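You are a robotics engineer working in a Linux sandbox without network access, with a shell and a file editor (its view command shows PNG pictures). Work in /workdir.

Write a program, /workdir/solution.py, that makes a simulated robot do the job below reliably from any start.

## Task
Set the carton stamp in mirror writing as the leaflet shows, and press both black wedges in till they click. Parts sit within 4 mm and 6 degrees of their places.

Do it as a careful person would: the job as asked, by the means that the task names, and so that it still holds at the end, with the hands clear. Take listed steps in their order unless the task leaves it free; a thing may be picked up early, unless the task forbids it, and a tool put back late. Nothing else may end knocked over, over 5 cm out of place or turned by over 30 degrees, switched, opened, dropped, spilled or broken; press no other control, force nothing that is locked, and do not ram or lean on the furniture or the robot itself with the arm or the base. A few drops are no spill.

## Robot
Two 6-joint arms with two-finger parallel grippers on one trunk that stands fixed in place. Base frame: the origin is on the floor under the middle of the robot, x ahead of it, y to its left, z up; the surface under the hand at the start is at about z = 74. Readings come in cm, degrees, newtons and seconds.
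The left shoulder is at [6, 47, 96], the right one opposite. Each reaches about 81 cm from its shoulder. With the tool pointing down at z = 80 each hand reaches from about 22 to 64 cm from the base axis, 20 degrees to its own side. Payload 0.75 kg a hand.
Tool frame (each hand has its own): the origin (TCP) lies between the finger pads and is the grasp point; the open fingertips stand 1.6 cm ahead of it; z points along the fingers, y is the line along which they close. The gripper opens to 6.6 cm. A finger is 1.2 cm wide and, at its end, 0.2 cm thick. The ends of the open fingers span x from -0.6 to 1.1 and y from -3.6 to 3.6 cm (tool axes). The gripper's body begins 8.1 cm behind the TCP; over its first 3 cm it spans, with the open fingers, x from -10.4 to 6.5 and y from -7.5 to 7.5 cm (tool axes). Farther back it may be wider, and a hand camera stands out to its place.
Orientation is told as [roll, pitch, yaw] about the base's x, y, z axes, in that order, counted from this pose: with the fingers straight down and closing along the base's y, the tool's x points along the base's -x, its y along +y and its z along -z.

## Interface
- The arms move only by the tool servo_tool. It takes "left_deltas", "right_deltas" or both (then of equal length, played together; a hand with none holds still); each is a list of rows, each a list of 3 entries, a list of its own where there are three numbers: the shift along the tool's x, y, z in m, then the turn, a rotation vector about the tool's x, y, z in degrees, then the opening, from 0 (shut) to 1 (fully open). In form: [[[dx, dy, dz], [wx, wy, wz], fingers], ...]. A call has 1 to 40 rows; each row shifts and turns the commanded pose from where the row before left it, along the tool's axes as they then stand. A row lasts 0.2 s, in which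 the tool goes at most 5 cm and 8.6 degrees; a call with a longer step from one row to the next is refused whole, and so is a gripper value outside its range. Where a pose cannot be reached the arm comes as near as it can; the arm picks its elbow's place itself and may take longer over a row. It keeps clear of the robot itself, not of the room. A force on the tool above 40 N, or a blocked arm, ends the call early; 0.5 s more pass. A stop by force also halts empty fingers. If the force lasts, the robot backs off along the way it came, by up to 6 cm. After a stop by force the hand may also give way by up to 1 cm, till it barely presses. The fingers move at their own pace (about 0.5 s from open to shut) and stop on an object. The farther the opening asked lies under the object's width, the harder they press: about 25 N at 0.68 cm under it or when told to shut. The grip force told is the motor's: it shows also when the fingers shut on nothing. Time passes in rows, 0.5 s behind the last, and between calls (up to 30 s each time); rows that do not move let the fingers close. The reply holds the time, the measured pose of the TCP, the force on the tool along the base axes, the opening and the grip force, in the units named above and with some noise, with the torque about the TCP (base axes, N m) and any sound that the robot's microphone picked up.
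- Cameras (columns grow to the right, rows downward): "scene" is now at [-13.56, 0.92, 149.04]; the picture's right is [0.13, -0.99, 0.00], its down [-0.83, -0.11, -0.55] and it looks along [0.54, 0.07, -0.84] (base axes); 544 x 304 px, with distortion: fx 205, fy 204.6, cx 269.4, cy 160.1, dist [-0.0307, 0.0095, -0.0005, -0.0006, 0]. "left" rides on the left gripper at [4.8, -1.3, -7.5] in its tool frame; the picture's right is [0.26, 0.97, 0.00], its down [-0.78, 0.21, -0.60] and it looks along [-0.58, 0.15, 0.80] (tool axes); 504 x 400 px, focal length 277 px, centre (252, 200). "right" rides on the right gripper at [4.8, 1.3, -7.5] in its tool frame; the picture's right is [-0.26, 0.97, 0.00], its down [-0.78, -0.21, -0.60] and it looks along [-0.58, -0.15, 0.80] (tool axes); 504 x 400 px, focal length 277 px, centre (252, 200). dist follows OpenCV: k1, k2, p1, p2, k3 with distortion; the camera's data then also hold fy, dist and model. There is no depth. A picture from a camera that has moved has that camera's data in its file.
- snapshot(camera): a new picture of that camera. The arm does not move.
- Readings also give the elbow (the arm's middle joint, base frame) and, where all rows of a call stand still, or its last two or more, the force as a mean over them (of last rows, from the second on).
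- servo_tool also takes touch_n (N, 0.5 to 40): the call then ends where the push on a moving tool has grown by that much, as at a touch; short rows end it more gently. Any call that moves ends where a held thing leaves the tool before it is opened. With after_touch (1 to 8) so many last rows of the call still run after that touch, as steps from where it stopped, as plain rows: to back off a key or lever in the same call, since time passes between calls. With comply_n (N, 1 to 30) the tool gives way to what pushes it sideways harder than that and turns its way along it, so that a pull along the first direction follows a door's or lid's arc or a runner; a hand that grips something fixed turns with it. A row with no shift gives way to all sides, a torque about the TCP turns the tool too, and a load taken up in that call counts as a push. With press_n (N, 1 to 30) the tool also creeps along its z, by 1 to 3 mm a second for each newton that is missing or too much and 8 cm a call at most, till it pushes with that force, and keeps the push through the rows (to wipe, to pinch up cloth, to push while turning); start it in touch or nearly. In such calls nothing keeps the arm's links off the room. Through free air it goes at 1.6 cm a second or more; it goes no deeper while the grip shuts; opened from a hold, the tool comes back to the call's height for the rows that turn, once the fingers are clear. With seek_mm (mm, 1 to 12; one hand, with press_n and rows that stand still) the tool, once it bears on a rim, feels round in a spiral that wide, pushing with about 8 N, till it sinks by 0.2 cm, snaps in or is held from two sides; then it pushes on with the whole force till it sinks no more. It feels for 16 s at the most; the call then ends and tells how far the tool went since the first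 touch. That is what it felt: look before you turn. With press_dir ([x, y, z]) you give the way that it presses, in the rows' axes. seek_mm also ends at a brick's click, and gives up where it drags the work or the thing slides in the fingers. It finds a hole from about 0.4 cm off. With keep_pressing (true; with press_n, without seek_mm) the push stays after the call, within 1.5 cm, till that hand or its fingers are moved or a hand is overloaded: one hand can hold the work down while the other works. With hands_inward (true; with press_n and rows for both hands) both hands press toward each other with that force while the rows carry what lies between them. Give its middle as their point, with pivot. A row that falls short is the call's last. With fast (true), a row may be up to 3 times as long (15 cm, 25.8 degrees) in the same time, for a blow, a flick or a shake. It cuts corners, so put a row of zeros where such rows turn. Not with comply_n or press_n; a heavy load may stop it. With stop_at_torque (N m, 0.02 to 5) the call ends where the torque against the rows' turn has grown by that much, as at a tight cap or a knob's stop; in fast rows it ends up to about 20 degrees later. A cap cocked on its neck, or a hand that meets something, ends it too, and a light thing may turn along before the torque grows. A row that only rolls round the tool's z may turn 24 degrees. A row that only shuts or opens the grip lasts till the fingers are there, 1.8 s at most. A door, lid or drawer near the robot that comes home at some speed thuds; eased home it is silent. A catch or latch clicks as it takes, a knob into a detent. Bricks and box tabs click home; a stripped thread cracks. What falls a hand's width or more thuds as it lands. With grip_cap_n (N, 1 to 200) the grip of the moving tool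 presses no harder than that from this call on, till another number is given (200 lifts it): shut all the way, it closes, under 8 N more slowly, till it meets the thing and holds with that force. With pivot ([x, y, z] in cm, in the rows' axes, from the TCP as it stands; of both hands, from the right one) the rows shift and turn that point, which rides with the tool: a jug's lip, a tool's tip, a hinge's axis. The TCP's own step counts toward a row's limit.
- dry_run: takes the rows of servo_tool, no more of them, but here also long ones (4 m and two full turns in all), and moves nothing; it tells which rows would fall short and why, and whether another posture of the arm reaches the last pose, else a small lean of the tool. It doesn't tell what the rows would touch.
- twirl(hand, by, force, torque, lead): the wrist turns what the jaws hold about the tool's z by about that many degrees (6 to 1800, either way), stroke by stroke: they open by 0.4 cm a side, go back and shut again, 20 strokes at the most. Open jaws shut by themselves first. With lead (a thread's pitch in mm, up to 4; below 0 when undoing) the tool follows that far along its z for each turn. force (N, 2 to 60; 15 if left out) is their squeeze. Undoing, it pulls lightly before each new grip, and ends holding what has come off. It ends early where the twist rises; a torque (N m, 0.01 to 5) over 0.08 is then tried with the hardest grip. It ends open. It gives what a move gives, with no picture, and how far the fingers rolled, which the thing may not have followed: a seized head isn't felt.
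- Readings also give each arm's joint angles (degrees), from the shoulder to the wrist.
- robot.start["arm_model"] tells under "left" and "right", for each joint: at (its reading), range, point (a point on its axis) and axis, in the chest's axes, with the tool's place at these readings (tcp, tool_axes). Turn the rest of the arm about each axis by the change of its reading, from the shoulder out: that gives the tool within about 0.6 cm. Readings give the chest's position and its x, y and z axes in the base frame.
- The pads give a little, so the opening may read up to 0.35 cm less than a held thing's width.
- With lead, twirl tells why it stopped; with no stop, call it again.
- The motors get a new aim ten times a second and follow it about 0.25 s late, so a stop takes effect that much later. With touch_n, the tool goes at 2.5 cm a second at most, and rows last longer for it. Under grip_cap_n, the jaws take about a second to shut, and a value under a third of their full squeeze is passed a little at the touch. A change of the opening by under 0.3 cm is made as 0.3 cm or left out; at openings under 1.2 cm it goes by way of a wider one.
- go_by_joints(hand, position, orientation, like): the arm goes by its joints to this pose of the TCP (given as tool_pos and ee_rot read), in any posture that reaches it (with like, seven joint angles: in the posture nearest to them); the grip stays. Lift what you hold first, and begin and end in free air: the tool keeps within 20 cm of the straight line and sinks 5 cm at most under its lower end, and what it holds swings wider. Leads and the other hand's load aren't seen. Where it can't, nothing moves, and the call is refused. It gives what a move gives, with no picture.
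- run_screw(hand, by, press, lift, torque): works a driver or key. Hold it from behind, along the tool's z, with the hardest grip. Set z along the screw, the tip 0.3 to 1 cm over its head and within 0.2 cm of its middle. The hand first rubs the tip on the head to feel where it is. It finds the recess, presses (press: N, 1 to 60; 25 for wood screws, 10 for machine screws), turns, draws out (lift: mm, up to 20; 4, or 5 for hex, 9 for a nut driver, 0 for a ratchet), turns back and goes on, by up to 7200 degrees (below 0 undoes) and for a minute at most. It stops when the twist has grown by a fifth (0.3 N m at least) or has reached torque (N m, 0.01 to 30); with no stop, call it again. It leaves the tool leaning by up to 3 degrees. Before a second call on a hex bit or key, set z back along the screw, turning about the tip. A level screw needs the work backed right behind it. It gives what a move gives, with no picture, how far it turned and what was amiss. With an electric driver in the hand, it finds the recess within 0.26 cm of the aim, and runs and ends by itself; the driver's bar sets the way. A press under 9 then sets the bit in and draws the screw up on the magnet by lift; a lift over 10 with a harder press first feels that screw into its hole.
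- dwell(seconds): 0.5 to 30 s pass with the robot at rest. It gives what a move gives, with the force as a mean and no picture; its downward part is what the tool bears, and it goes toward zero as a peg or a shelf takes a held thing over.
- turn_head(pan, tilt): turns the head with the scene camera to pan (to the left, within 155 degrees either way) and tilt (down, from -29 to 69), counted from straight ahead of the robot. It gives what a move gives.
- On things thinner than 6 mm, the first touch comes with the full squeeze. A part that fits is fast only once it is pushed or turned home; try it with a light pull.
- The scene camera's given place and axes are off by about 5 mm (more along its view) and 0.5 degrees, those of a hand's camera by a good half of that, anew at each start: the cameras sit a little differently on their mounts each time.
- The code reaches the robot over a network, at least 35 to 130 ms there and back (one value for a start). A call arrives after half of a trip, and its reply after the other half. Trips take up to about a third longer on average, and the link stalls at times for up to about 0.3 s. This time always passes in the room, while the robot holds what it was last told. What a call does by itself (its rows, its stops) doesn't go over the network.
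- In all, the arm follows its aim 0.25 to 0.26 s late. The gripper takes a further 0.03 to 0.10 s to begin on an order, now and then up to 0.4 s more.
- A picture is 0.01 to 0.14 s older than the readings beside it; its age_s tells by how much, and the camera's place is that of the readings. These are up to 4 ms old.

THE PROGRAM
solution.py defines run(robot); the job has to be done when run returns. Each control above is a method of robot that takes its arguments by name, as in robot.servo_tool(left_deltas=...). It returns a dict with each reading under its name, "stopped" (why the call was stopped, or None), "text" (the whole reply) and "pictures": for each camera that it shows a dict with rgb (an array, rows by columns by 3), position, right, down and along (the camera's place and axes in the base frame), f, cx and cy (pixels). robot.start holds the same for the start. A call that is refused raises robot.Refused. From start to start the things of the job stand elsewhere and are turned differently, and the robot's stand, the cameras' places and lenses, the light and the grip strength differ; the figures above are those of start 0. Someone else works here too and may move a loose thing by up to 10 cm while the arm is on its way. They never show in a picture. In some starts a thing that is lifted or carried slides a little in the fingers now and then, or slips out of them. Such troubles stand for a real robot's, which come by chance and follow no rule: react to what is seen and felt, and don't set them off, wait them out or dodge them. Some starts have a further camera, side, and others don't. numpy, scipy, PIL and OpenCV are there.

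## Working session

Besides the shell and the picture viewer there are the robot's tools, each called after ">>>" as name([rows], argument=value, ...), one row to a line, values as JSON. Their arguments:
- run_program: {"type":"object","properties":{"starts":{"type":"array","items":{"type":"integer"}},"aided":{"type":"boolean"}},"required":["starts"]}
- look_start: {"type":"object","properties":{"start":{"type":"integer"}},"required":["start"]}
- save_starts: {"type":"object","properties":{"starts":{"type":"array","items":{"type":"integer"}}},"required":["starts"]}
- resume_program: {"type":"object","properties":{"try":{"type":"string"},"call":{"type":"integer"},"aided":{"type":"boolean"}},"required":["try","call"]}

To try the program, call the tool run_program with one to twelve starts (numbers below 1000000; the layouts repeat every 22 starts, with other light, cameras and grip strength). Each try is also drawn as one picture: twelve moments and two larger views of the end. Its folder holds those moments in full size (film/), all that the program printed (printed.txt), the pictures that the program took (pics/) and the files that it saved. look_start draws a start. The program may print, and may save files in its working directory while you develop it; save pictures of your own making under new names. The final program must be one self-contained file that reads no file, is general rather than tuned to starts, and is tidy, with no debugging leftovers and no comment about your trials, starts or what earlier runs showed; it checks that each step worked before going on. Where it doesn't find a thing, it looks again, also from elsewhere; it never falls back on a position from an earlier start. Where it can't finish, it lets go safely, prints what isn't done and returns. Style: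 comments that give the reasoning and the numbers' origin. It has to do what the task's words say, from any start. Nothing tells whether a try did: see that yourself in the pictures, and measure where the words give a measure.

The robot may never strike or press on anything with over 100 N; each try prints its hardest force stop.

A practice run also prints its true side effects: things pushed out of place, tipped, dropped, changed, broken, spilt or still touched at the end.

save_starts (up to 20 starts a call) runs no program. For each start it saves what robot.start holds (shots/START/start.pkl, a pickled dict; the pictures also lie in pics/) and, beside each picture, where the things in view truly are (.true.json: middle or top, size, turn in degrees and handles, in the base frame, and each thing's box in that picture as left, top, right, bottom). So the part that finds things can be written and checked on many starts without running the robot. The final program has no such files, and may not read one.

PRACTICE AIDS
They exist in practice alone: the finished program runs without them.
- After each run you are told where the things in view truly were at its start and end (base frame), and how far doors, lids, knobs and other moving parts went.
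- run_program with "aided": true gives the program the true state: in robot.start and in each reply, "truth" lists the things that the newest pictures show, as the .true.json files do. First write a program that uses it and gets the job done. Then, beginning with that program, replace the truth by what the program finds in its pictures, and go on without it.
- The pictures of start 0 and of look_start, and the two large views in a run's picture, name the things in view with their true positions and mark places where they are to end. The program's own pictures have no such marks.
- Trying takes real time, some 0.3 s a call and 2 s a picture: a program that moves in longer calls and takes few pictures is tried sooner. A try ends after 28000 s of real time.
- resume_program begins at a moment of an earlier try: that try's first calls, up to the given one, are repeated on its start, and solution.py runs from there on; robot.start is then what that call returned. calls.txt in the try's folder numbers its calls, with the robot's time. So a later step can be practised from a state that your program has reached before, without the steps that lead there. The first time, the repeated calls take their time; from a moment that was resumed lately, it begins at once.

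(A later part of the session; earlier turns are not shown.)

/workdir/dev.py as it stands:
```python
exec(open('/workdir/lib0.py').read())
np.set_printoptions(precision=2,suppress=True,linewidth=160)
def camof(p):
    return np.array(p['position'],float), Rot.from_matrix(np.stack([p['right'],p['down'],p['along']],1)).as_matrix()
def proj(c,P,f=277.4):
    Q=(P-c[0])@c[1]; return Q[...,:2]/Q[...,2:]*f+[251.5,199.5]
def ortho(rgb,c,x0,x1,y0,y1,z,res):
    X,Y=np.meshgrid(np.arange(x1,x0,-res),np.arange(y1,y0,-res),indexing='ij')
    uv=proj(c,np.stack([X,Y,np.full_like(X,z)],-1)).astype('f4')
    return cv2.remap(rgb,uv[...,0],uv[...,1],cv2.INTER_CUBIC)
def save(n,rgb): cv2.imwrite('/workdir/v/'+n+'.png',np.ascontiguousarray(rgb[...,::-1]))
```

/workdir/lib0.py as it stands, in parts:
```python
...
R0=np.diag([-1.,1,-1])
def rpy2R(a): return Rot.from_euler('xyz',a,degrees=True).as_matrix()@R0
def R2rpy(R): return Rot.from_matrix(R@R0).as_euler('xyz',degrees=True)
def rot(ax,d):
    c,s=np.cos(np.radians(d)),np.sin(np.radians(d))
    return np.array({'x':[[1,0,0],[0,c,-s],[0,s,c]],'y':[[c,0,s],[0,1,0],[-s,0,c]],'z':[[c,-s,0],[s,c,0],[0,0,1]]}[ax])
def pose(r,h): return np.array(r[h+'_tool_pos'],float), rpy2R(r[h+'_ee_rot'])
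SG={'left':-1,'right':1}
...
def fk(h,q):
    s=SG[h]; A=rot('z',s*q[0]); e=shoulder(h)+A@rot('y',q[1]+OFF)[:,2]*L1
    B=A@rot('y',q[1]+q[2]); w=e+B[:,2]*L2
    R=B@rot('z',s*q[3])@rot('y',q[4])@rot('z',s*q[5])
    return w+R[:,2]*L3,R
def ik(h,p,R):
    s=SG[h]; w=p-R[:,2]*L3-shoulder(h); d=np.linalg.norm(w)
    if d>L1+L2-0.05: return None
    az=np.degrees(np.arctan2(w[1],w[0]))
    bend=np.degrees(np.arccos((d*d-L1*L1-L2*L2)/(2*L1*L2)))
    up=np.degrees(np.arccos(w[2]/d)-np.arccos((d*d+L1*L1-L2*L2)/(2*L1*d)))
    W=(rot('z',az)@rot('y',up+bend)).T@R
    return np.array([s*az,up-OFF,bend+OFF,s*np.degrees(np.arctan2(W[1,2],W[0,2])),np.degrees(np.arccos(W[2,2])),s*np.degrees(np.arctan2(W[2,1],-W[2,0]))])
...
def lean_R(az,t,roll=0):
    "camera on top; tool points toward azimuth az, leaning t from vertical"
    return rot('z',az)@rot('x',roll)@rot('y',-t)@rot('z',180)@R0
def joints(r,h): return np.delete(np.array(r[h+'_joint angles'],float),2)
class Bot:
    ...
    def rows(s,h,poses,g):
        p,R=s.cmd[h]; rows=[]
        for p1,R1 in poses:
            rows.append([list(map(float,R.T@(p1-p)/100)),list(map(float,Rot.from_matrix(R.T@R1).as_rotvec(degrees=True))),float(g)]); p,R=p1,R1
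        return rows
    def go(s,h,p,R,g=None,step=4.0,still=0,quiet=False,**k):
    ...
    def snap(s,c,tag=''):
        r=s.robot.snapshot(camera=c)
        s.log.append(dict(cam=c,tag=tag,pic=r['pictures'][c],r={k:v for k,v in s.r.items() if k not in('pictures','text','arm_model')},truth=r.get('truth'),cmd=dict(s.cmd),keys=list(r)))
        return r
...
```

View /workdir/v/a.png

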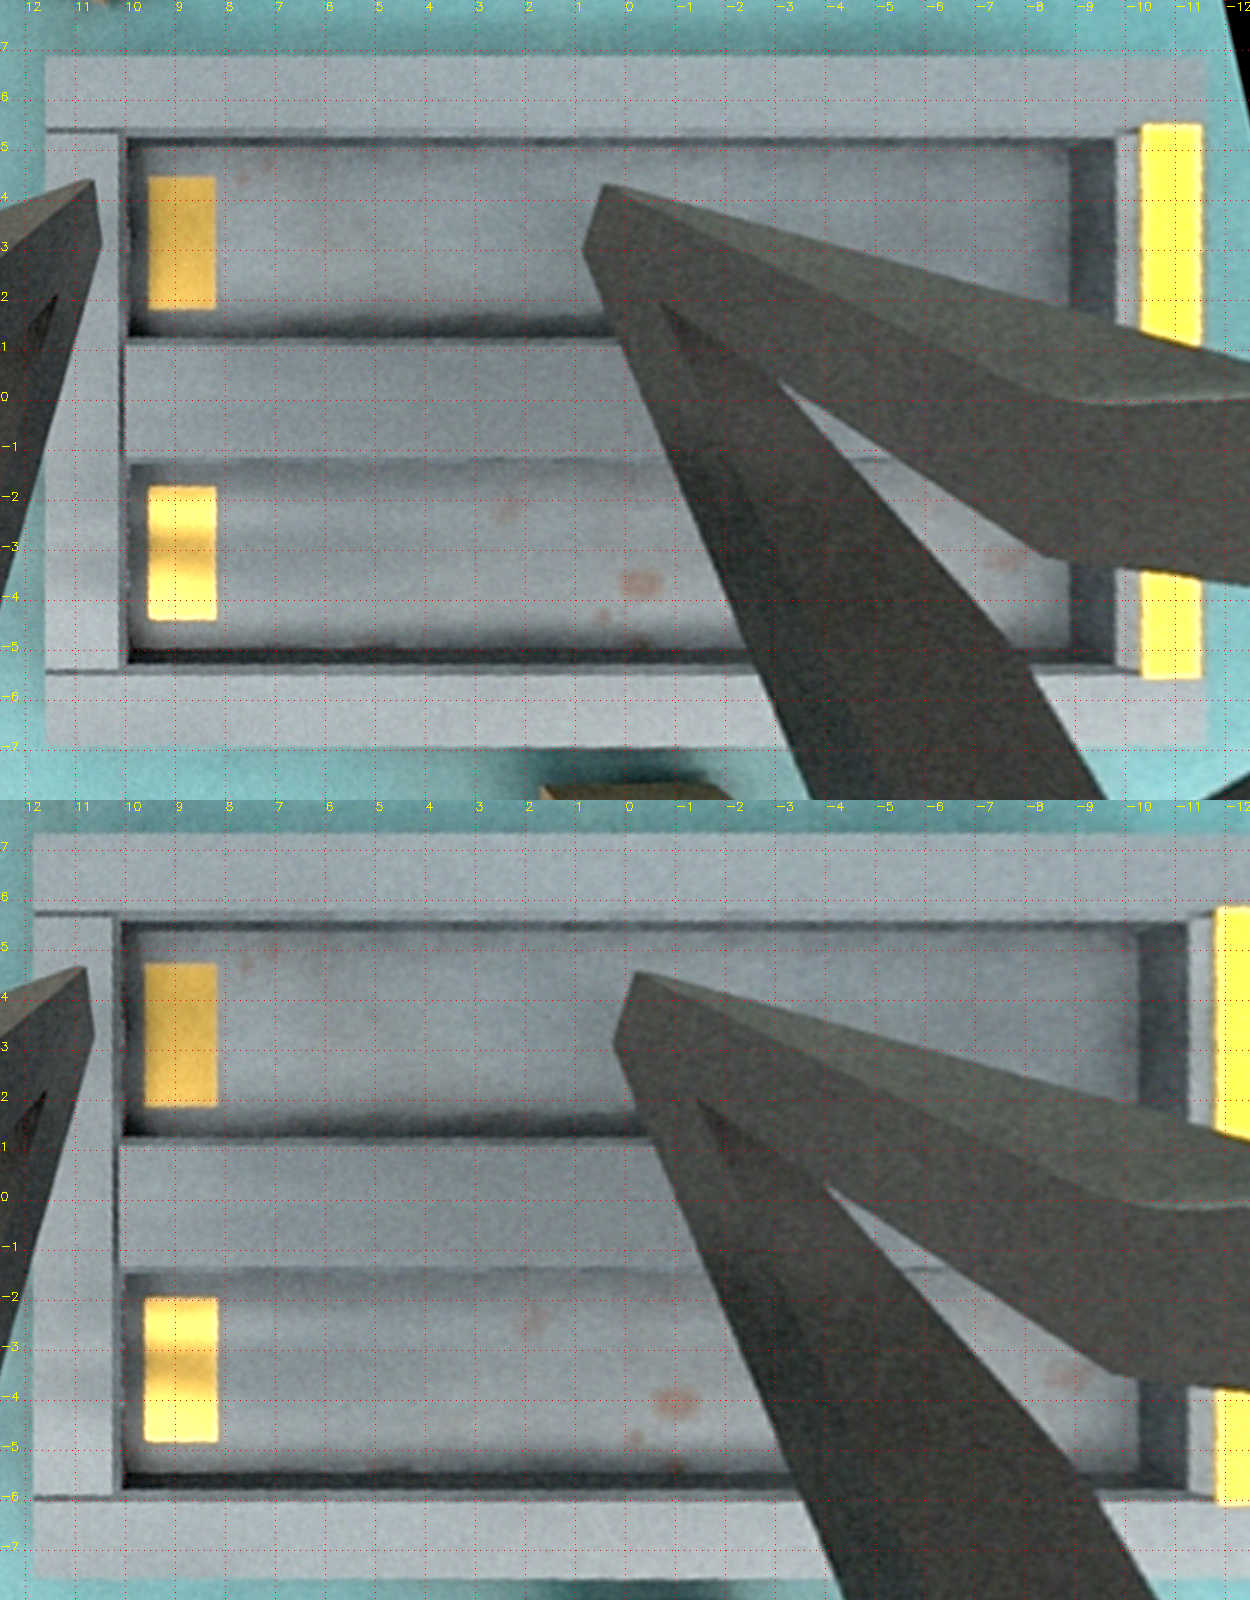

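```bash
cd /workdir; python3 - <<'E'
exec(open('/workdir/dev.py').read())
ims=[];ch=[]
for s in range(20):
    S=pickle.load(open(f'shots/{s}/start.pkl','rb'))
    for h in SG:
        p=S['pictures'][h]; c=camof(p); t=pose(S,h)
        rgb=p['rgb']; g=cv2.GaussianBlur(rgb.astype('f4'),(0,0),1)+4
        c1=np.log(g[...,0]/g[...,1]);c2=np.log(g[...,1]/g[...,2])
        m=(c1<-0.3)&(g[...,1]>35)
        red=c1>0.75; wood=(c1>0.05)&(c1<0.4)&(c2>0.25)&(c2<.7)&(g[...,0]>70)
        fing=g[300:330,5:40] if h=='right' else g[300:330,464:499]
        fing=g[250:330,440:480] if h=='right' else g[250:330,24:64]
        if h=='left' or s<4: print(s,h[0],(t[1].T@(c[0]-t[0])).round(2),'tab',np.median(g[m],0).round(),np.median(c1[m]).round(2),np.median(c2[m]).round(2),'red',np.median(c1[red]).round(2),np.median(c2[red]).round(2),'wood',np.median(c1[wood]).round(2),np.median(c2[wood]).round(2),'fing',np.median(fing,(0,1)).round())
        if s<12 and h=='left' or s>=12 and s<16 and h=='right': ims.append(cv2.resize(rgb,(378,300),interpolation=cv2.INTER_AREA))
save('a',np.vstack([np.hstack(ims[i*4:i*4+4]) for i in range(4)]))
E
```

```text
0 l [ 4.86 -1.27 -7.5 ] tab [61. 93. 94.] -0.42 -0.01 red 0.96 0.27 wood 0.16 0.32 fing [23. 24. 25.]
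0 r [ 4.78  1.21 -7.52] tab [65. 99. 97.] -0.41 0.02 red 1.01 0.29 wood 0.15 0.31 fing [32. 31. 30.]
1 l [ 4.84 -1.32 -7.53] tab [ 84. 125. 127.] -0.39 -0.02 red 0.96 0.27 wood 0.2 0.31 fing [35. 32. 31.]
1 r [ 4.78  1.25 -7.56] tab [ 78. 111. 107.] -0.34 0.04 red 1.06 0.31 wood 0.23 0.35 fing [42. 37. 33.]
2 l [ 4.79 -1.32 -7.54] tab [ 71. 102.  94.] -0.35 0.08 red 0.96 0.4 wood 0.22 0.36 fing [22. 20. 17.]
2 r [ 4.8   1.34 -7.59] tab [ 79. 114. 105.] -0.36 0.08 red 0.91 0.41 wood 0.16 0.35 fing [29. 27. 23.]
3 l [ 4.8  -1.27 -7.52] tab [ 80. 121. 116.] -0.4 0.03 red 0.97 0.32 wood 0.18 0.34 fing [47. 45. 42.]
3 r [ 4.86  1.29 -7.54] tab [ 84. 124. 117.] -0.38 0.06 red 0.95 0.38 wood 0.13 0.33 fing [61. 56. 51.]
4 l [ 4.82 -1.2  -7.56] tab [ 73. 107. 101.] -0.36 0.06 red 0.88 0.39 wood 0.2 0.37 fing [33. 30. 27.]
5 l [ 4.87 -1.3  -7.52] tab [ 67. 100.  95.] -0.39 0.05 red 0.88 0.36 wood 0.18 0.38 fing [31. 31. 29.]
6 l [ 4.8  -1.25 -7.54] tab [ 75. 110. 103.] -0.37 0.06 red 0.87 0.41 wood 0.22 0.37 fing [29. 28. 26.]
7 l [ 4.81 -1.25 -7.53] tab [ 84. 123. 117.] -0.36 0.05 red 0.9 0.37 wood 0.23 0.36 fing [36. 32. 27.]
8 l [ 4.85 -1.24 -7.53] tab [ 68. 102. 102.] -0.4 0.0 red 0.96 0.28 wood 0.19 0.33 fing [27. 27. 27.]
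9 l [ 4.82 -1.3  -7.55] tab [ 72. 112. 111.] -0.42 0.0 red 0.94 0.29 wood 0.19 0.32 fing [31. 33. 37.]
10 l [ 4.81 -1.31 -7.54] tab [ 67. 103. 105.] -0.43 -0.02 red 0.91 0.25 wood 0.16 0.31 fing [35. 35. 36.]
11 l [ 4.85 -1.32 -7.55] tab [ 72. 105. 102.] -0.37 0.02 red 1.03 0.28 wood 0.2 0.35 fing [36. 34. 32.]
12 l [ 4.79 -1.28 -7.53] tab [ 73. 107. 108.] -0.36 -0.01 red 1.03 0.25 wood 0.23 0.33 fing [24. 21. 19.]
13 l [ 4.82 -1.24 -7.54] tab [ 69. 102.  98.] -0.38 0.04 red 1.01 0.32 wood 0.19 0.36 fing [23. 22. 21.]
14 l [ 4.81 -1.33 -7.54] tab [ 76. 108. 102.] -0.34 0.06 red 0.89 0.41 wood 0.23 0.35 fing [26. 23. 20.]
15 l [ 4.78 -1.28 -7.5 ] tab [ 94. 138. 136.] -0.37 0.01 red 0.98 0.29 wood 0.2 0.33 fing [41. 39. 37.]
16 l [ 4.85 -1.28 -7.52] tab [ 82. 117. 105.] -0.35 0.11 red 0.97 0.42 wood 0.22 0.37 fing [20. 18. 14.]
17 l [ 4.78 -1.3  -7.53] tab [ 78. 115. 111.] -0.37 0.03 red 0.96 0.34 wood 0.21 0.35 fing [35. 34. 32.]
18 l [ 4.82 -1.32 -7.55] tab [66. 98. 98.] -0.4 0.01 red 1.0 0.26 wood 0.18 0.34 fing [30. 30. 30.]
19 l [ 4.86 -1.28 -7.53] tab [ 74. 108. 108.] -0.37 -0.0 red 0.96 0.28 wood 0.2 0.32 fing [49. 49. 52.]
```

View /workdir/v/a.png

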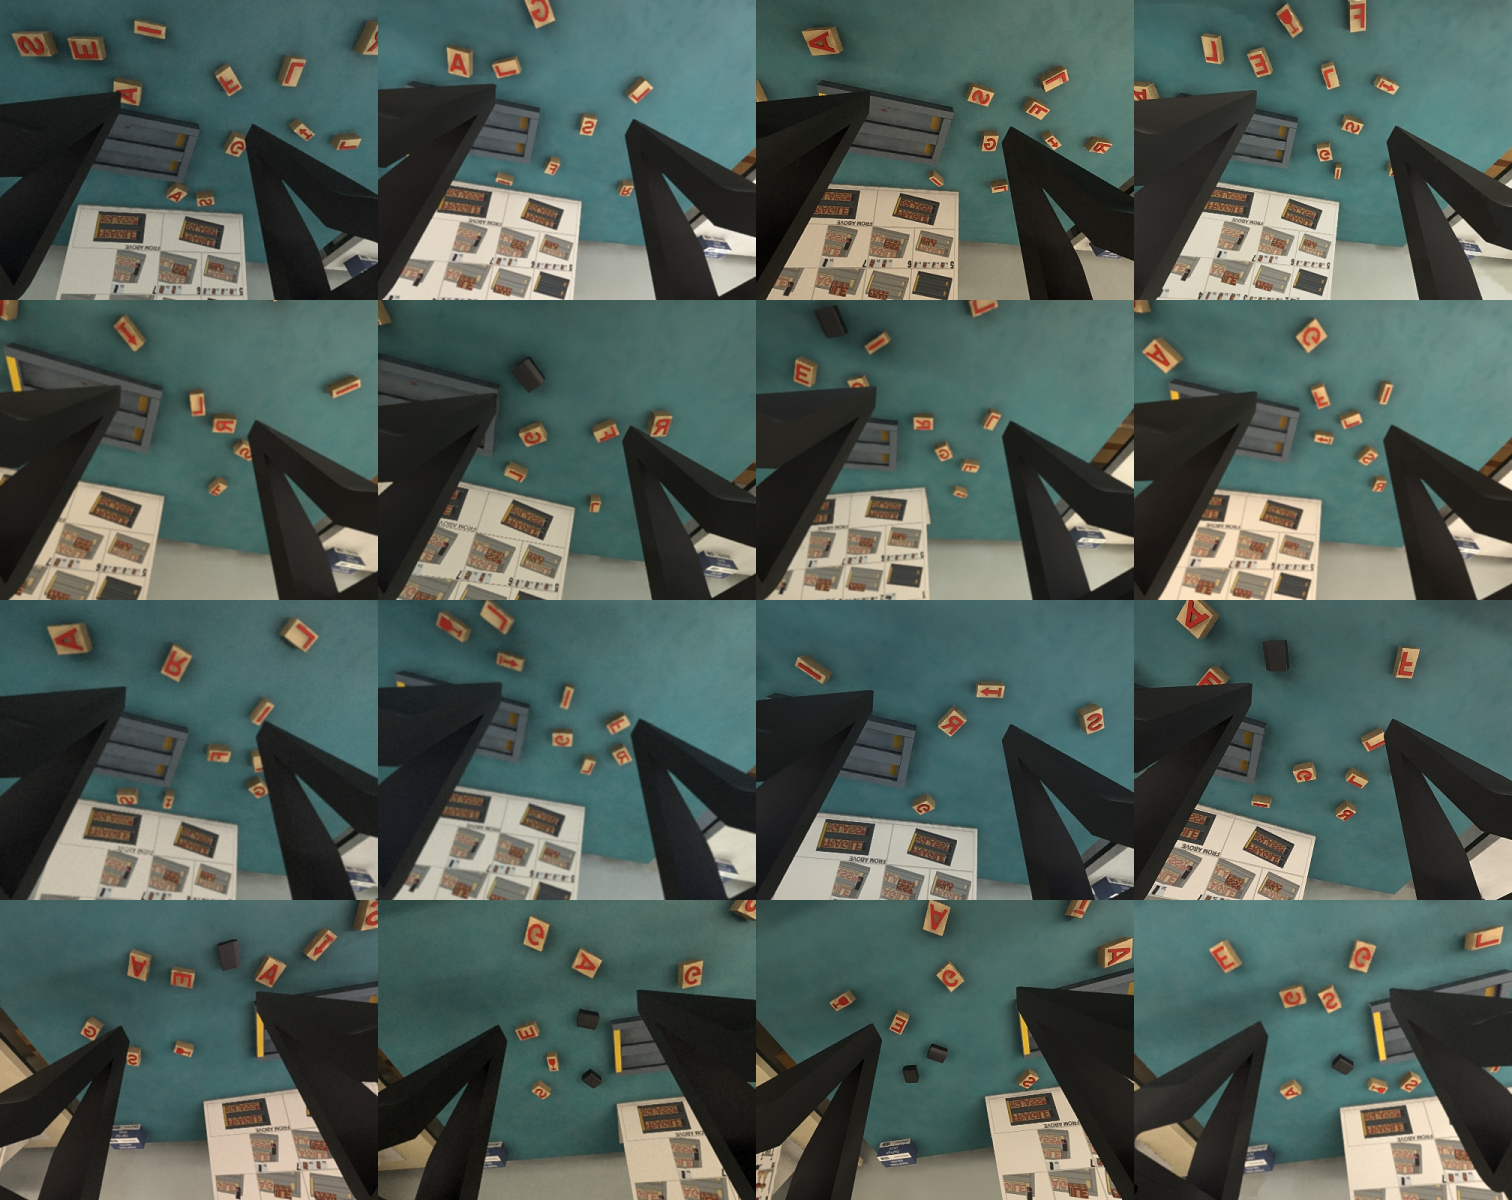

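```bash
cd /workdir; cat > fit0.py <<'E'
exec(open('/workdir/dev.py').read())
from scipy.optimize import least_squares
from scipy.ndimage import map_coordinates
class V:
    def __init__(s,p):
        s.rgb=p['rgb'].astype('f4'); s.c=camof(p)
        g=cv2.GaussianBlur(s.rgb,(0,0),0.8)+4
        s.F={'warm':np.log(g[...,0]/g[...,1]),'yel':np.log(g[...,1]/g[...,2])*0.5,'dark':-np.log(g.sum(2))*.4,'bright':np.log(g.sum(2))*.4}
        s.lum=g.max(2)
def samp(im,uv): return cv2.remap(im,uv[...,0].astype('f4'),uv[...,1].astype('f4'),cv2.INTER_LINEAR)
def measure(v,c,P,T,N,feat,L,thr=0.12):
    "P points, T tangents, N outward dirs. returns ok, uv, n"
    u=proj(c,P); t=proj(c,P+T*.01)-u; t/=np.linalg.norm(t,axis=1,keepdims=True); n=t[:,::-1]*[1,-1]
    n*=np.sign(((proj(c,P+N*.01)-u)*n).sum(1))[:,None]
    s=np.arange(-L-2,L+2.01,.5); pr=samp(v.F[feat],u[:,None]+n[:,None]*s[None,:,None])
    d=pr[:,:-8]-pr[:,8:]; s=s[4:-4]
    k=np.argmax(d*(1-.4*(s/L)**2),1); st=d[np.arange(len(k)),k]; s0=s[k]
    for _ in range(2):
        w=np.arange(-3,3.01,.5); col=samp(v.rgb,u[:,None]+n[:,None]*(s0[:,None]+w)[...,None])
        a=col[:,:2].mean(1);b=col[:,-2:].mean(1); tt=((col-b[:,None])*(a-b)[:,None]).sum(2)/(((a-b)**2).sum(1)[:,None]+1e-6)
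        s0=s0+np.clip((np.clip(tt[:,2:-2],-.2,1.2).mean(1)-.5)*4.5,-1.5,1.5)
    q=u+n*s0[:,None]
    ok=(st>thr)&(q[:,0]>4)&(q[:,0]<499)&(q[:,1]>4)&(q[:,1]<395)&(((P-c[0])@c[1])[:,2]>1)
    if feat!='dark': ok&=(a.max(1)>42)&(b.max(1)>42)
    return ok,q,n
def seg(a,b,out,step=.25,m=.12):
    a=np.array(a,float);b=np.array(b,float);l=np.linalg.norm(b-a);n=max(1,int((l-2*m)/step)+1);t=(b-a)/l
    return a+t*np.linspace(m,l-m,n)[:,None],np.tile(t,(n,1)),np.tile(np.array(out,float),(n,1))
def cat(l): return [np.concatenate(x) for x in zip(*l)]
def box_sil(lo,hi,eye,step=.25):
    lo=np.array(lo,float);hi=np.array(hi,float);E=[];B=[lo,hi];I=np.eye(3)
    vis=lambda ax,s:(eye[ax]>hi[ax]) if s else (eye[ax]<lo[ax])
    for ax in range(3):
        i,j=(ax+1)%3,(ax+2)%3
        for si in(0,1):
            for sj in(0,1):
                if vis(i,si)!=vis(j,sj):
                    a=lo.copy();a[i]=B[si][i];a[j]=B[sj][j];b=a.copy();b[ax]=hi[ax]
                    E.append(seg(a,b,I[i]*(2*si-1)+I[j]*(2*sj-1),step))
    return cat(E)
def rect(x0,x1,y0,y1,z,step=.25):
    return cat([seg((x0,y0,z),(x1,y0,z),(0,-1,0),step),seg((x0,y1,z),(x1,y1,z),(0,1,0),step),seg((x0,y0,z),(x0,y1,z),(-1,0,0),step),seg((x1,y0,z),(x1,y1,z),(1,0,0),step)])
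def upd(c,x): return (c[0]+x[:3],Rot.from_rotvec(x[3:6]).as_matrix()@c[1])
def fitcam(v,c,edges,Ls=(25,12,6,3,3),prior=.02):
    for L in Ls:
        Ps=[];Q=[];Nn=[]
        for (P,T,N),feat in edges(c):
            ok,q,n=measure(v,c,P,T,N,feat,L); Ps.append(P[ok]);Q.append(q[ok]);Nn.append(n[ok])
        Ps,Q,Nn=map(np.concatenate,(Ps,Q,Nn))
        r=least_squares(lambda x:np.r_[((proj(upd(c,x),Ps)-Q)*Nn).sum(1),x[:3]*prior*L,x[3:]*prior*20*L],np.zeros(6),loss='cauchy',f_scale=L/6)
        c=upd(c,r.x)
    return c,r.fun[:-6],Ps,Q,Nn
def blockR(yaw): return rot('z',yaw)
def block_edges(t,c,H=2.2):
    R=blockR(t['yaw']);o=np.array([*t['centre'][:2],74]);w=t['size'][0]
    P,T,N=box_sil((-w/2,-2,0),(w/2,2,H),R.T@(c[0]-o))
    return (P@R.T+o,T@R.T,N@R.T),'warm'
E
cat > t1.py <<'E'
exec(open('/workdir/fit0.py').read())
L=pickle.load(open('runs/004_start0/log.pkl','rb'))
T0={tuple(t['centre']):t for l in L for t in l['truth'] if 'block' in t['name']}
best={}
for i,l in enumerate(L):
    v=V(l['pic'])
    def edges(c):
        E=[block_edges(t,c) for t in T0.values() if ((np.array(t['centre'])-c[0])@c[1])[2]>3 and np.abs(proj(c,np.array(t['centre']))-[252,200]).max()<260]
        P,T,N=box_sil((47.1,-6.6,74),(60.9,16.6,76.4),c[0],.5); E.append(((P,T,N),'warm'))
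        for x in(57.25,50.75): E.append((rect(x-1.4,x+1.4,13.2,14.6,75.22),'yel'))
        return E
    c,res,*_=fitcam(v,v.c,edges); l['true']=c
    tp,tR=pose(l['r'],l['cam'])
    dR=c[1]@v.c[1].T
    print(i,l['cam'][0],l['tag'][:9].ljust(9),'n',len(res),'med %.2f'%np.median(abs(res)),'dcam',c[0]-v.c[0],'dtcp',c[0]+dR@(tp-v.c[0])-tp,'rot',Rot.from_matrix(dR).as_rotvec(degrees=True).round(1),'intool',(tR.T@Rot.from_matrix(dR).as_rotvec(degrees=True)).round(1))
    for k,t in T0.items():
        o=np.array([*t['centre'][:2],76.5]);u=proj(c,o);d=np.linalg.norm(o-c[0])
        if ((o-c[0])@c[1])[2]<3 or not(45<u[0]<460 and 45<u[1]<355): continue
        c2,res,*_=fitcam(v,c,lambda c:[block_edges(t,c)],(4,3,3),prior=.5)
        if len(res)<0.85*len(block_edges(t,c2)[0][0]): continue
        R=blockR(t['yaw']); cl=(R.T@(c2[0]-o),R.T@c2[1])
        X,Y=np.meshgrid(np.arange(-1.8,1.8,.0125)+.00625,-np.arange(-2.2,2.2,.0125)-.00625)
        im=cv2.remap(l['pic']['rgb'],*proj(cl,np.stack([X,Y,0*X],-1)).astype('f4').transpose(2,0,1),cv2.INTER_CUBIC)
        best.setdefault(t['name'],[]).append((d*(d/cl[0][2])**2,im,i))
pickle.dump(L,open('l4.pkl','wb'))
ims=[]
for n,b in sorted(best.items()):
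    b.sort(key=lambda x:x[0]); im=b[0][1].copy()
    for x in np.arange(-1.5,1.6,.5): im[::4,int((x+1.8)/.0125)]=255 if x else (0,0,255)
    for y in np.arange(-2,2.1,.5): im[int((y+2.2)/.0125),::4]=255 if y else (0,0,255)
    ims.append(im)
ims.append(ims[0]*0)
pickle.dump(best,open('glyphs.pkl','wb'))
save('a',np.vstack([np.hstack(ims[i*4:i*4+4]) for i in range(3)]))
E
python3 t1.py
```

```text
0 l chase     n 459 med 0.29 dcam [-0.03 -0.33  0.46] dtcp [ 0.03 -0.15  0.42] rot [ 1.3 -0.7 -1.1] intool [0.3 0.6 1.7]
1 l chase     n 333 med 0.41 dcam [ 0.07 -0.35  0.5 ] dtcp [ 0.15 -0.21  0.48] rot [ 1.  -0.8 -1.2] intool [0.1 0.7 1.7]
2 l chase     n 203 med 0.43 dcam [-0.1  -0.51  0.43] dtcp [-0.   -0.33  0.4 ] rot [ 1.2 -1.  -1.4] intool [0.1 0.8 1.9]
3 l chase     n 193 med 0.30 dcam [-0.02 -0.28  0.41] dtcp [ 0.04 -0.13  0.37] rot [ 1.1 -0.6 -1.3] intool [0.1 0.5 1.7]
4 l chase     n 195 med 0.44 dcam [-0.   -0.39  0.36] dtcp [ 0.12 -0.2   0.32] rot [ 1.3 -1.1 -1.3] intool [0.2 0.9 2. ]
5 l chase     n 222 med 0.40 dcam [ 0.09 -0.31  0.48] dtcp [ 0.14 -0.07  0.42] rot [ 1.7 -0.7 -1.1] intool [0.6 0.5 2. ]
6 l chase     n 131 med 0.14 dcam [ 0.16 -0.46  0.39] dtcp [ 0.1  -0.25  0.32] rot [ 1.4  0.1 -1.1] intool [ 0.5 -0.2  1.8]
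7 l chase     n 266 med 0.33 dcam [-0.32 -0.58  0.1 ] dtcp [-0.29 -0.29  0.08] rot [ 1.5 -0.3 -2. ] intool [-1.  -1.6  1.7]
8 l chase     n 212 med 0.43 dcam [-0.23 -0.4   0.09] dtcp [-0.2  -0.23  0.08] rot [ 0.9 -0.4 -1.7] intool [-0.3 -0.6  1.8]
9 l chase     n 153 med 0.29 dcam [ 0.37 -0.2   0.3 ] dtcp [ 0.39 -0.02  0.26] rot [ 0.7 -0.3 -1.2] intool [0.5 0.3 1.2]
10 l letter f  n 248 med 0.41 dcam [ 0.29 -0.48  0.44] dtcp [ 0.32 -0.34  0.42] rot [ 0.9 -0.4 -1.4] intool [-0.   0.1  1.7]
11 l letter r  n 195 med 0.26 dcam [ 0.28 -0.72  0.67] dtcp [ 0.31 -0.46  0.64] rot [ 1.8 -0.5 -1.7] intool [0.4 0.4 2.5]
12 l letter a  n 236 med 0.43 dcam [ 0.08 -0.38  0.36] dtcp [ 0.11 -0.18  0.34] rot [ 1.3 -0.4 -1.4] intool [ 0.2 -0.2  1.9]
13 l letter i  n 205 med 0.46 dcam [ 0.17 -0.42  0.28] dtcp [ 0.26 -0.34  0.27] rot [ 0.5 -0.7 -1.3] intool [-0.   0.4  1.5]
14 l letter l  n 142 med 0.33 dcam [ 0.49 -0.41  0.42] dtcp [ 0.41 -0.24  0.4 ] rot [ 1.2  0.3 -1.8] intool [0.  0.2 2.2]
15 l arrow blo n 250 med 0.37 dcam [ 0.28 -0.3   0.5 ] dtcp [ 0.31 -0.07  0.48] rot [ 1.5 -0.4 -1.3] intool [0.4 0.5 1.9]
16 l letter g  n 275 med 0.30 dcam [ 0.2  -0.25  0.39] dtcp [ 0.2  -0.08  0.36] rot [ 1.2 -0.2 -1.5] intool [0.1 0.1 1.9]
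17 l letter l  n 237 med 0.31 dcam [ 0.31 -0.55  0.5 ] dtcp [ 0.36 -0.37  0.48] rot [ 1.2 -0.5 -1.5] intool [0.1 0.3 2. ]
18 l letter a  n 159 med 0.32 dcam [-0.31 -0.24  0.45] dtcp [-0.16 -0.06  0.43] rot [ 1.2 -1.2 -1.3] intool [0.3 1.1 1.8]
19 l letter s  n 133 med 0.30 dcam [ 0.22 -1.17  0.44] dtcp [ 0.18 -0.64  0.38] rot [ 3.4  0.1 -1.4] intool [ 2. -0.  3.]
20 r letter g  n 67 med 1.02 dcam [-14.66 -13.92  -1.81] dtcp [-9.83 -9.87  1.34] rot [ 23.9 -44.   19.9] intool [  0.7  48.  -24.5]
21 r letter e  n 243 med 0.46 dcam [ 1.24 -0.11 -0.01] dtcp [ 0.6  -0.05  0.09] rot [ 0.1  4.3 -1.8] intool [ 2.3 -0.7  3.9]
22 r letter s  n 162 med 0.44 dcam [1.3  1.05 2.21] dtcp [0.89 0.45 2.24] rot [-4.1  2.7 -1.2] intool [ 0.5 -4.6  1.9]
23 r goblet bl n 93 med 0.34 dcam [2.45 5.56 2.56] dtcp [1.3  2.95 2.74] rot [-16.6   7.4   1.7] intool [ -2.5 -17.7  -3.8]
24 r locking w n 97 med 0.14 dcam [ 0.55 -0.64 -0.11] dtcp [ 0.42 -0.13 -0.  ] rot [ 3.1  1.2 -2.2] intool [1.3 1.2 3.6]
25 r locking w n 50 med 0.25 dcam [-3.2   9.7  -1.02] dtcp [-2.03  6.3  -0.69] rot [-22.9  -9.4 -15.2] intool [-19.5 -20.9   5.3]Traceback (most recent call last):
  File "/workdir/t1.py", line 34, in <module>
    save('a',np.vstack([np.hstack(ims[i*4:i*4+4]) for i in range(3)]))
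             ~~~~~~~~~^^^^^^^^^^^^^^^^^^^^^^^^^^^^^^^^^^^^^^^^^^^^^^^
    return _nx.concatenate(arrs, 0, dtype=dtype, casting=casting)
           ~~~~~~~~~~~~~~~^^^^^^^^^^^^^^^^^^^^^^^^^^^^^^^^^^^^^^^
ValueError: all the input array dimensions except for the concatenation axis must match exactly, but along dimension 1, the array at index 0 has size 1152 and the array at index 2 has size 864
```

View /workdir/v/a.png

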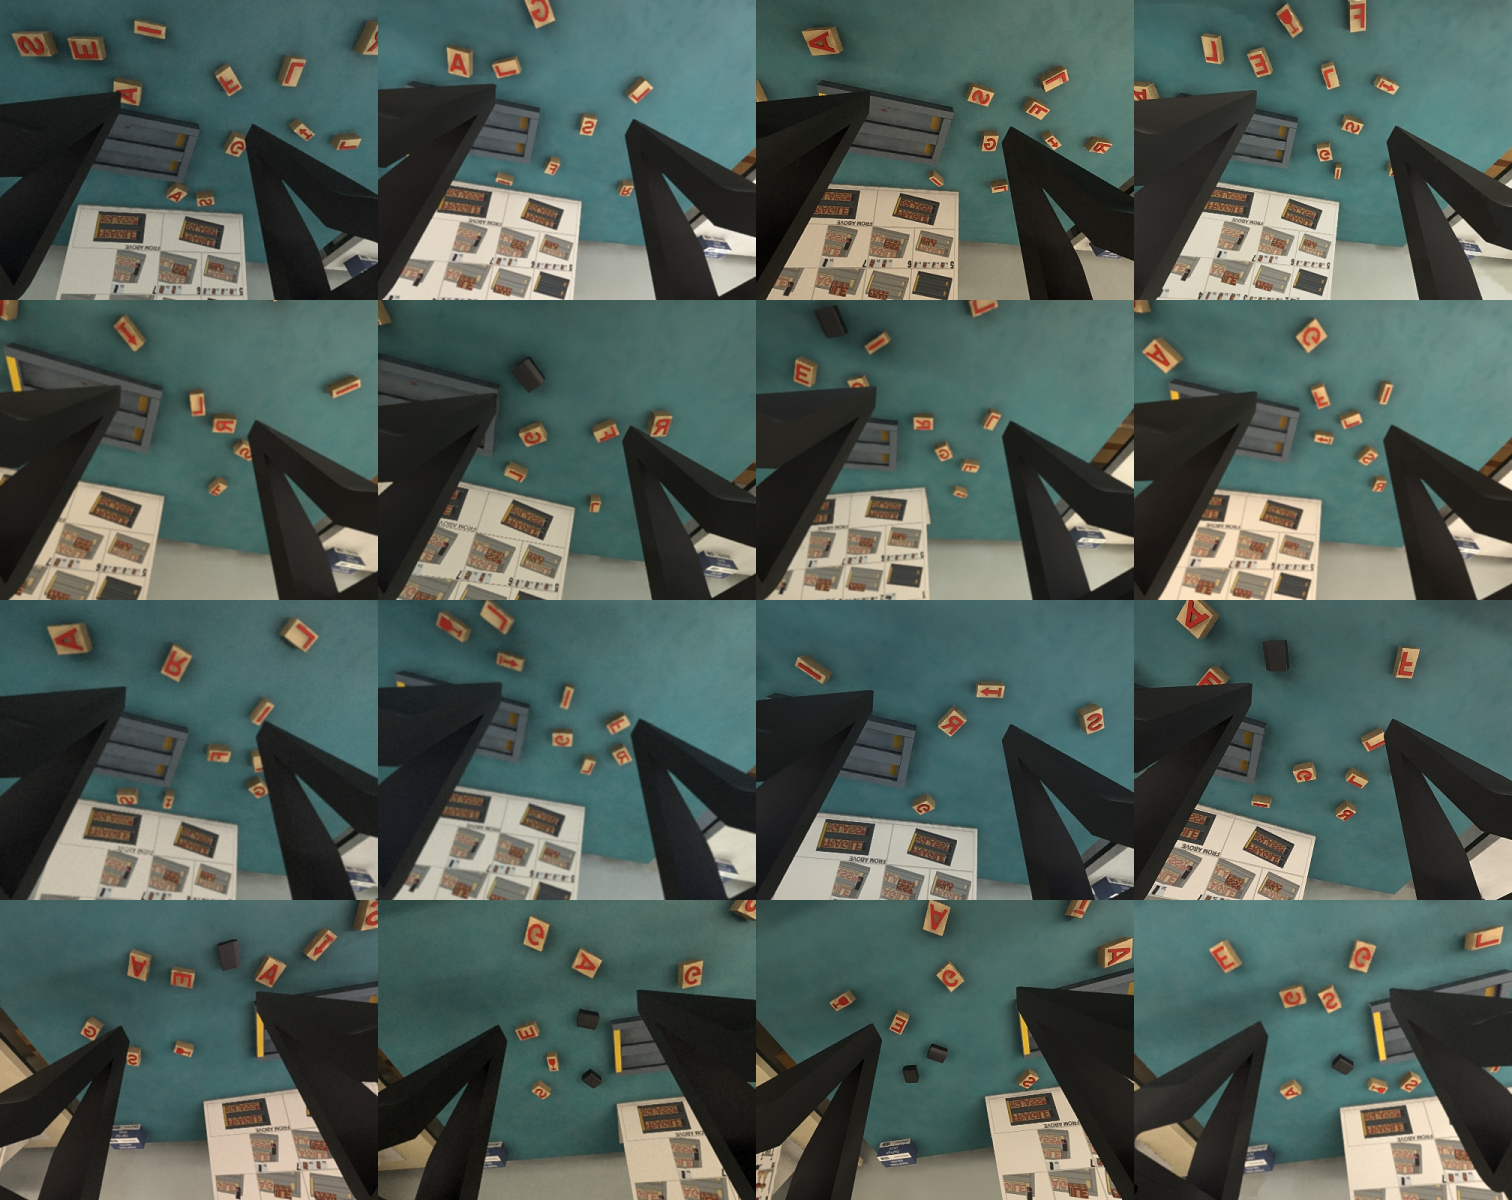

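```bash
cd /workdir; python3 - <<'E'
s=open('t1.py').read()
s=s.replace("c,res,*_=fitcam(v,v.c,edges); l['true']=c","""c=v.c
    if l['cam']=='right':
        tp,tR=pose(l['r'],'right'); D=Rot.from_rotvec(tR@[1.8,0.3,3.7],degrees=True).as_matrix(); c=(tp+D@(c[0]-tp)+[.5,-.1,0],D@c[1])
    c,res,*_=fitcam(v,c,edges,prior=.15); l['true']=c""").replace("    print(i,l['cam']","    if i>18: print(i,l['cam']").replace("ims.append(ims[0]*0)","ims+=[ims[0]*0]*(12-len(ims))")
open('t1.py','w').write(s)
E
python3 t1.py
```

```text
19 l letter s  n 134 med 0.30 dcam [ 0.22 -1.16  0.44] dtcp [ 0.18 -0.64  0.38] rot [ 3.4  0.1 -1.4] intool [ 2. -0.  3.]
20 r letter g  n 46 med 1.62 dcam [0.15 3.62 5.92] dtcp [0.39 2.23 5.8 ] rot [ -9.4  -0.3 -15.8] intool [-15.   -6.4   8.5]
21 r letter e  n 247 med 0.35 dcam [ 1.21 -0.33 -0.02] dtcp [ 0.59 -0.19  0.09] rot [ 0.5  4.2 -1.9] intool [ 2.3 -0.3  4. ]
22 r letter s  n 162 med 0.46 dcam [1.44 1.16 2.29] dtcp [0.97 0.5  2.33] rot [-4.4  3.1 -1.1] intool [ 0.7 -5.1  2. ]
23 r goblet bl n 90 med 0.28 dcam [ 0.24 -0.55 -0.09] dtcp [ 0.11 -0.16 -0.01] rot [ 2.4  1.1 -1.3] intool [1.1 1.2 2.4]
24 r locking w n 98 med 0.14 dcam [ 0.54 -0.64 -0.1 ] dtcp [ 0.42 -0.13  0.  ] rot [ 3.1  1.2 -2.2] intool [1.3 1.2 3.6]
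25 r locking w n 61 med 0.37 dcam [-1.67 -0.37  1.81] dtcp [-1.31 -0.41  1.76] rot [-0.7 -2.1 -3.3] intool [-3.7 -0.3  1.5]
```

View /workdir/v/a.png

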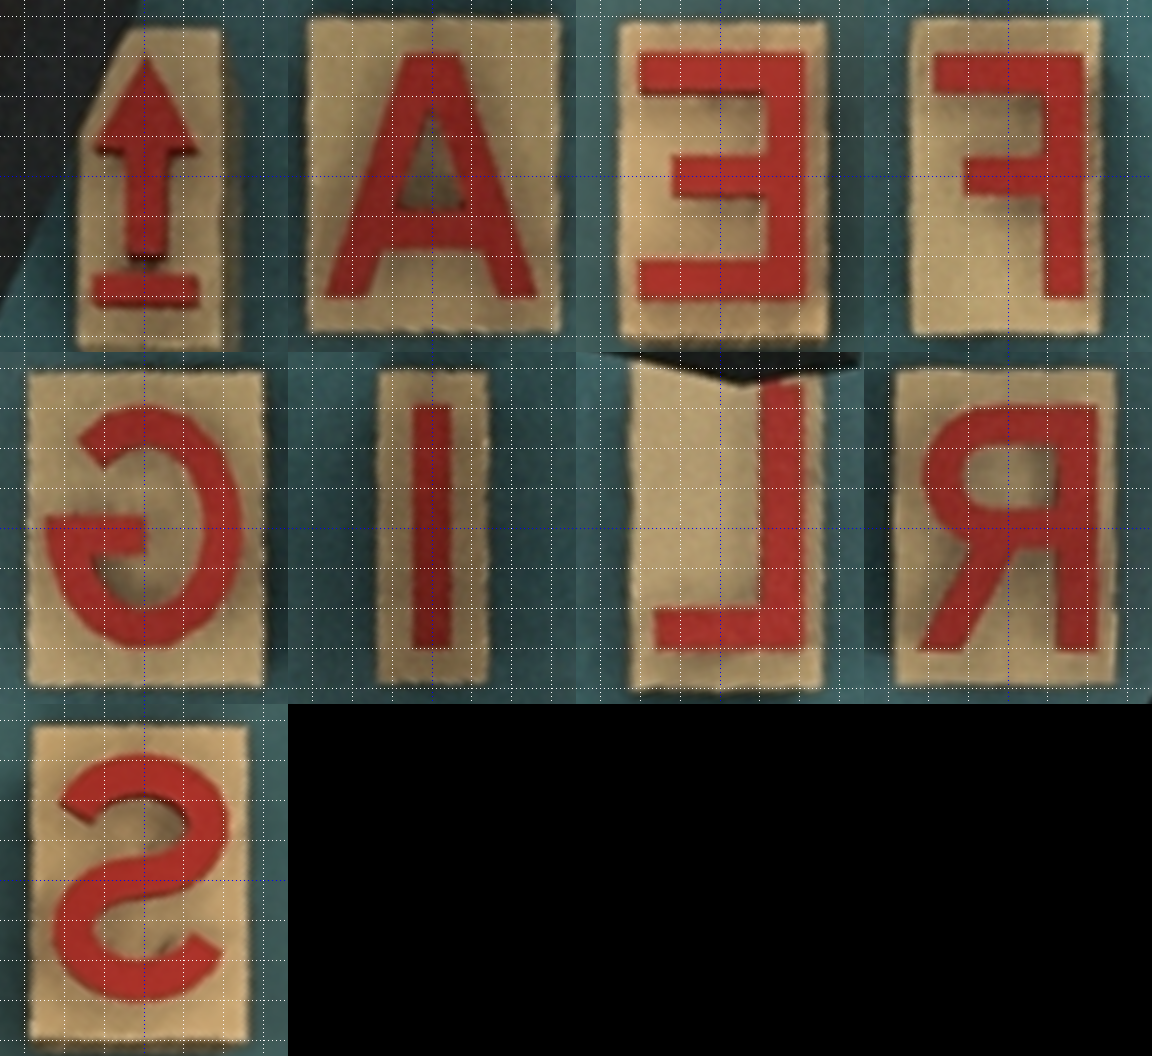

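```bash
cd /workdir; cat lib0.py > solution.py; cat >> solution.py <<'E'
def run(robot):
    b=Bot(robot); H=[]
    def down(az,t): return rot('z',az)@rot('y',-t)@R0
    b.go('left',[36,10,92],R0,g=0,quiet=True)
    b.go('right',[36,-1,94],down(90,50),quiet=True)
    b.snap('right','f1'); b.snap('left','closed')
    b.go('left',[36,10,92],rpy2R([0,0,-90]),g=0,quiet=True); b.snap('right','f2')
    b.go('left',[36,10,92],rpy2R([0,0,-90]),g=.4,quiet=True,still=3); b.snap('right','f3'); b.snap('left','g.4')
    b.go('left',[36,18,88],R0,g=1,quiet=True); b.snap('right','f4'); b.snap('left','open')
    b.go('right',[36,-20,96],down(60,30),quiet=True)
    b.go('right',[55,-19,84],lean_R(60,34),quiet=True); b.snap('right','goblet')
    b.go('right',[55,-19,98],lean_R(60,34),quiet=True); b.snap('right','high')
    b.go('right',[33,-30,100],lean_R(60,25),quiet=True); b.snap('right','high')
    b.go('left',[40,20,100],lean_R(0,30),quiet=True); b.snap('left','high')
    b.go('left',[60,15,100],lean_R(0,50),quiet=True); b.snap('left','high')
    # hysteresis at a loading pose
    R=lean_R(0,35,-8); p0=np.array([57.3,4,82.])
    b.go('left',p0+[0,3,4],R,quiet=True)
    rng=np.random.default_rng(0)
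    def rec(tag):
        H.append((tag,ik('left',*b.cmd['left']),ik('left',*pose(b.r,'left')),joints(b.r,'left'),b.r['left_wrist_force'],b.r['left_ft_torque'],b.r['t']))
    b.go('left',p0,R,quiet=True); rec('start'); b.snap('left','hy')
    q0=ik('left',p0,R)
    for a in [.3,.6,.9,1.2,1.5,2,2.5,2,1.5,1,.5,0,-.3,-.6,-.9,-1.2,-1.5,-2,-2.5,-2,-1,0]:
        b.go('left',*fk('left',q0+a*np.array([.5,1,-1,1,1,1])),quiet=True); rec(a)
        if a in(2.5,-2.5,0): b.snap('left','hy')
    b.r=robot.dwell(seconds=3); rec('dwell')
    r=robot.go_by_joints(hand='left',position=[50,12,88],orientation=list(R2rpy(R))); print(r['text'][:300]); b.r=r; b.cmd['left']=(np.array([50,12,88.]),R); rec('gbj')
    b.go('left',[50,12,88.],R,quiet=True); rec('same')
    b.go('left',p0,R,quiet=True); rec('back')
    print(robot.dry_run(left_deltas=b.rows('left',[(p0+[0,-10,0],R)],1))['text'][:600])
    pickle.dump(H,open('hy.pkl','wb'))
    b.save()
E
```

```text
(no output)
```

>>> run_program(starts=[0], aided=true)

```text
start 0: the program ran to its end; ended at 59 s after 57 calls; force stops 0; side effects: none; picture: runs/005_start0/film.png
truly, at the start (base frame, cm): letter f block middle [37.9, 18.8, 75.2], turned -40.0 degrees; letter r block middle [27.3, 37.2, 75.2], turned 102.0 degrees; letter a block middle [43.4, 3.6, 75.2], turned -180.0 degrees; letter g block middle [45.2, -33.3, 75.2], turned -13.0 degrees; letter i block middle [33.8, 6.0, 75.2], turned -177.0 degrees; letter l block middle [44.0, 45.7, 75.2], turned 19.0 degrees; letter e block middle [38.3, -2.2, 75.2], turned 12.0 degrees; arrow block middle [43.5, 35.6, 75.2], turned 158.0 degrees; letter g block middle [49.4, 24.7, 75.2], turned -98.0 degrees; letter l block middle [34.3, 27.8,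 75.2], turned -81.0 degrees; letter a block middle [65.4, 16.3, 75.2], turned 65.0 degrees; letter s block middle [66.2, 23.4, 75.2], turned 23.0 degrees; letter s block middle [39.4, -9.2, 75.2], turned -167.0 degrees; goblet block middle [57.5, -20.9, 75.2], turned 162.0 degrees; locking wedge middle [54.0, -32.8, 75.1], turned -161.0 degrees; locking wedge middle [30.0, -11.4, 75.1], turned -36.0 degrees
truly, at the end (base frame, cm): letter f block middle [37.9, 18.8, 75.2], turned -40.0 degrees; letter r block middle [27.3, 37.2, 75.2], turned 102.0 degrees; letter a block middle [43.4, 3.6, 75.2], turned -180.0 degrees; letter g block middle [45.2, -33.3, 75.2], turned -13.0 degrees; letter i block middle [33.8, 6.0, 75.2], turned -177.0 degrees; letter l block middle [44.0, 45.7, 75.2], turned 19.0 degrees; letter e block middle [38.3, -2.2, 75.2], turned 12.0 degrees; arrow block middle [43.5, 35.6, 75.2], turned 158.0 degrees; letter g block middle [49.4, 24.7, 75.2], turned -98.0 degrees; letter l block middle [34.3, 27.8, 75.2], turned -81.0 degrees; letter a block middle [65.4, 16.3, 75.2], turned 65.0 degrees; letter s block middle [39.4, -9.2, 75.2], turned -167.0 degrees; goblet block middle [57.5, -20.9, 75.2], turned 162.0 degrees; locking wedge middle [54.0, -32.8, 75.1], turned -161.0 degrees; locking wedge middle [30.0, -11.4, 75.1], turned -36.0 degrees; stamp chase middle [54.0, 5.0, 75.2], turned -90.0 degrees
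t: 56.8
left_tool_pos: [49.59, 12.17, 85.41]
left_ee_rot: [7.1, 32.9, -176.0]
left_wrist_force: [11.8, -13.5, -5.7]
left_ft_torque: [0.2, 0.14, 0.14]
left_finger_gap: 6.59
left_gripper_force: 0.0
left_joint angles: [45.4, 32.6, 0.0, 89.7, -35.1, 34.8, -107.7]
left_elbow: [20.9, 31.91, 118.12]
right_
left hand would fall short: row 1 (row 1: joint 2 at its end (1 is at the shoulder); short by 5.6 cm and 0.0 degrees; no clear posture reaches the last pose from here)
```

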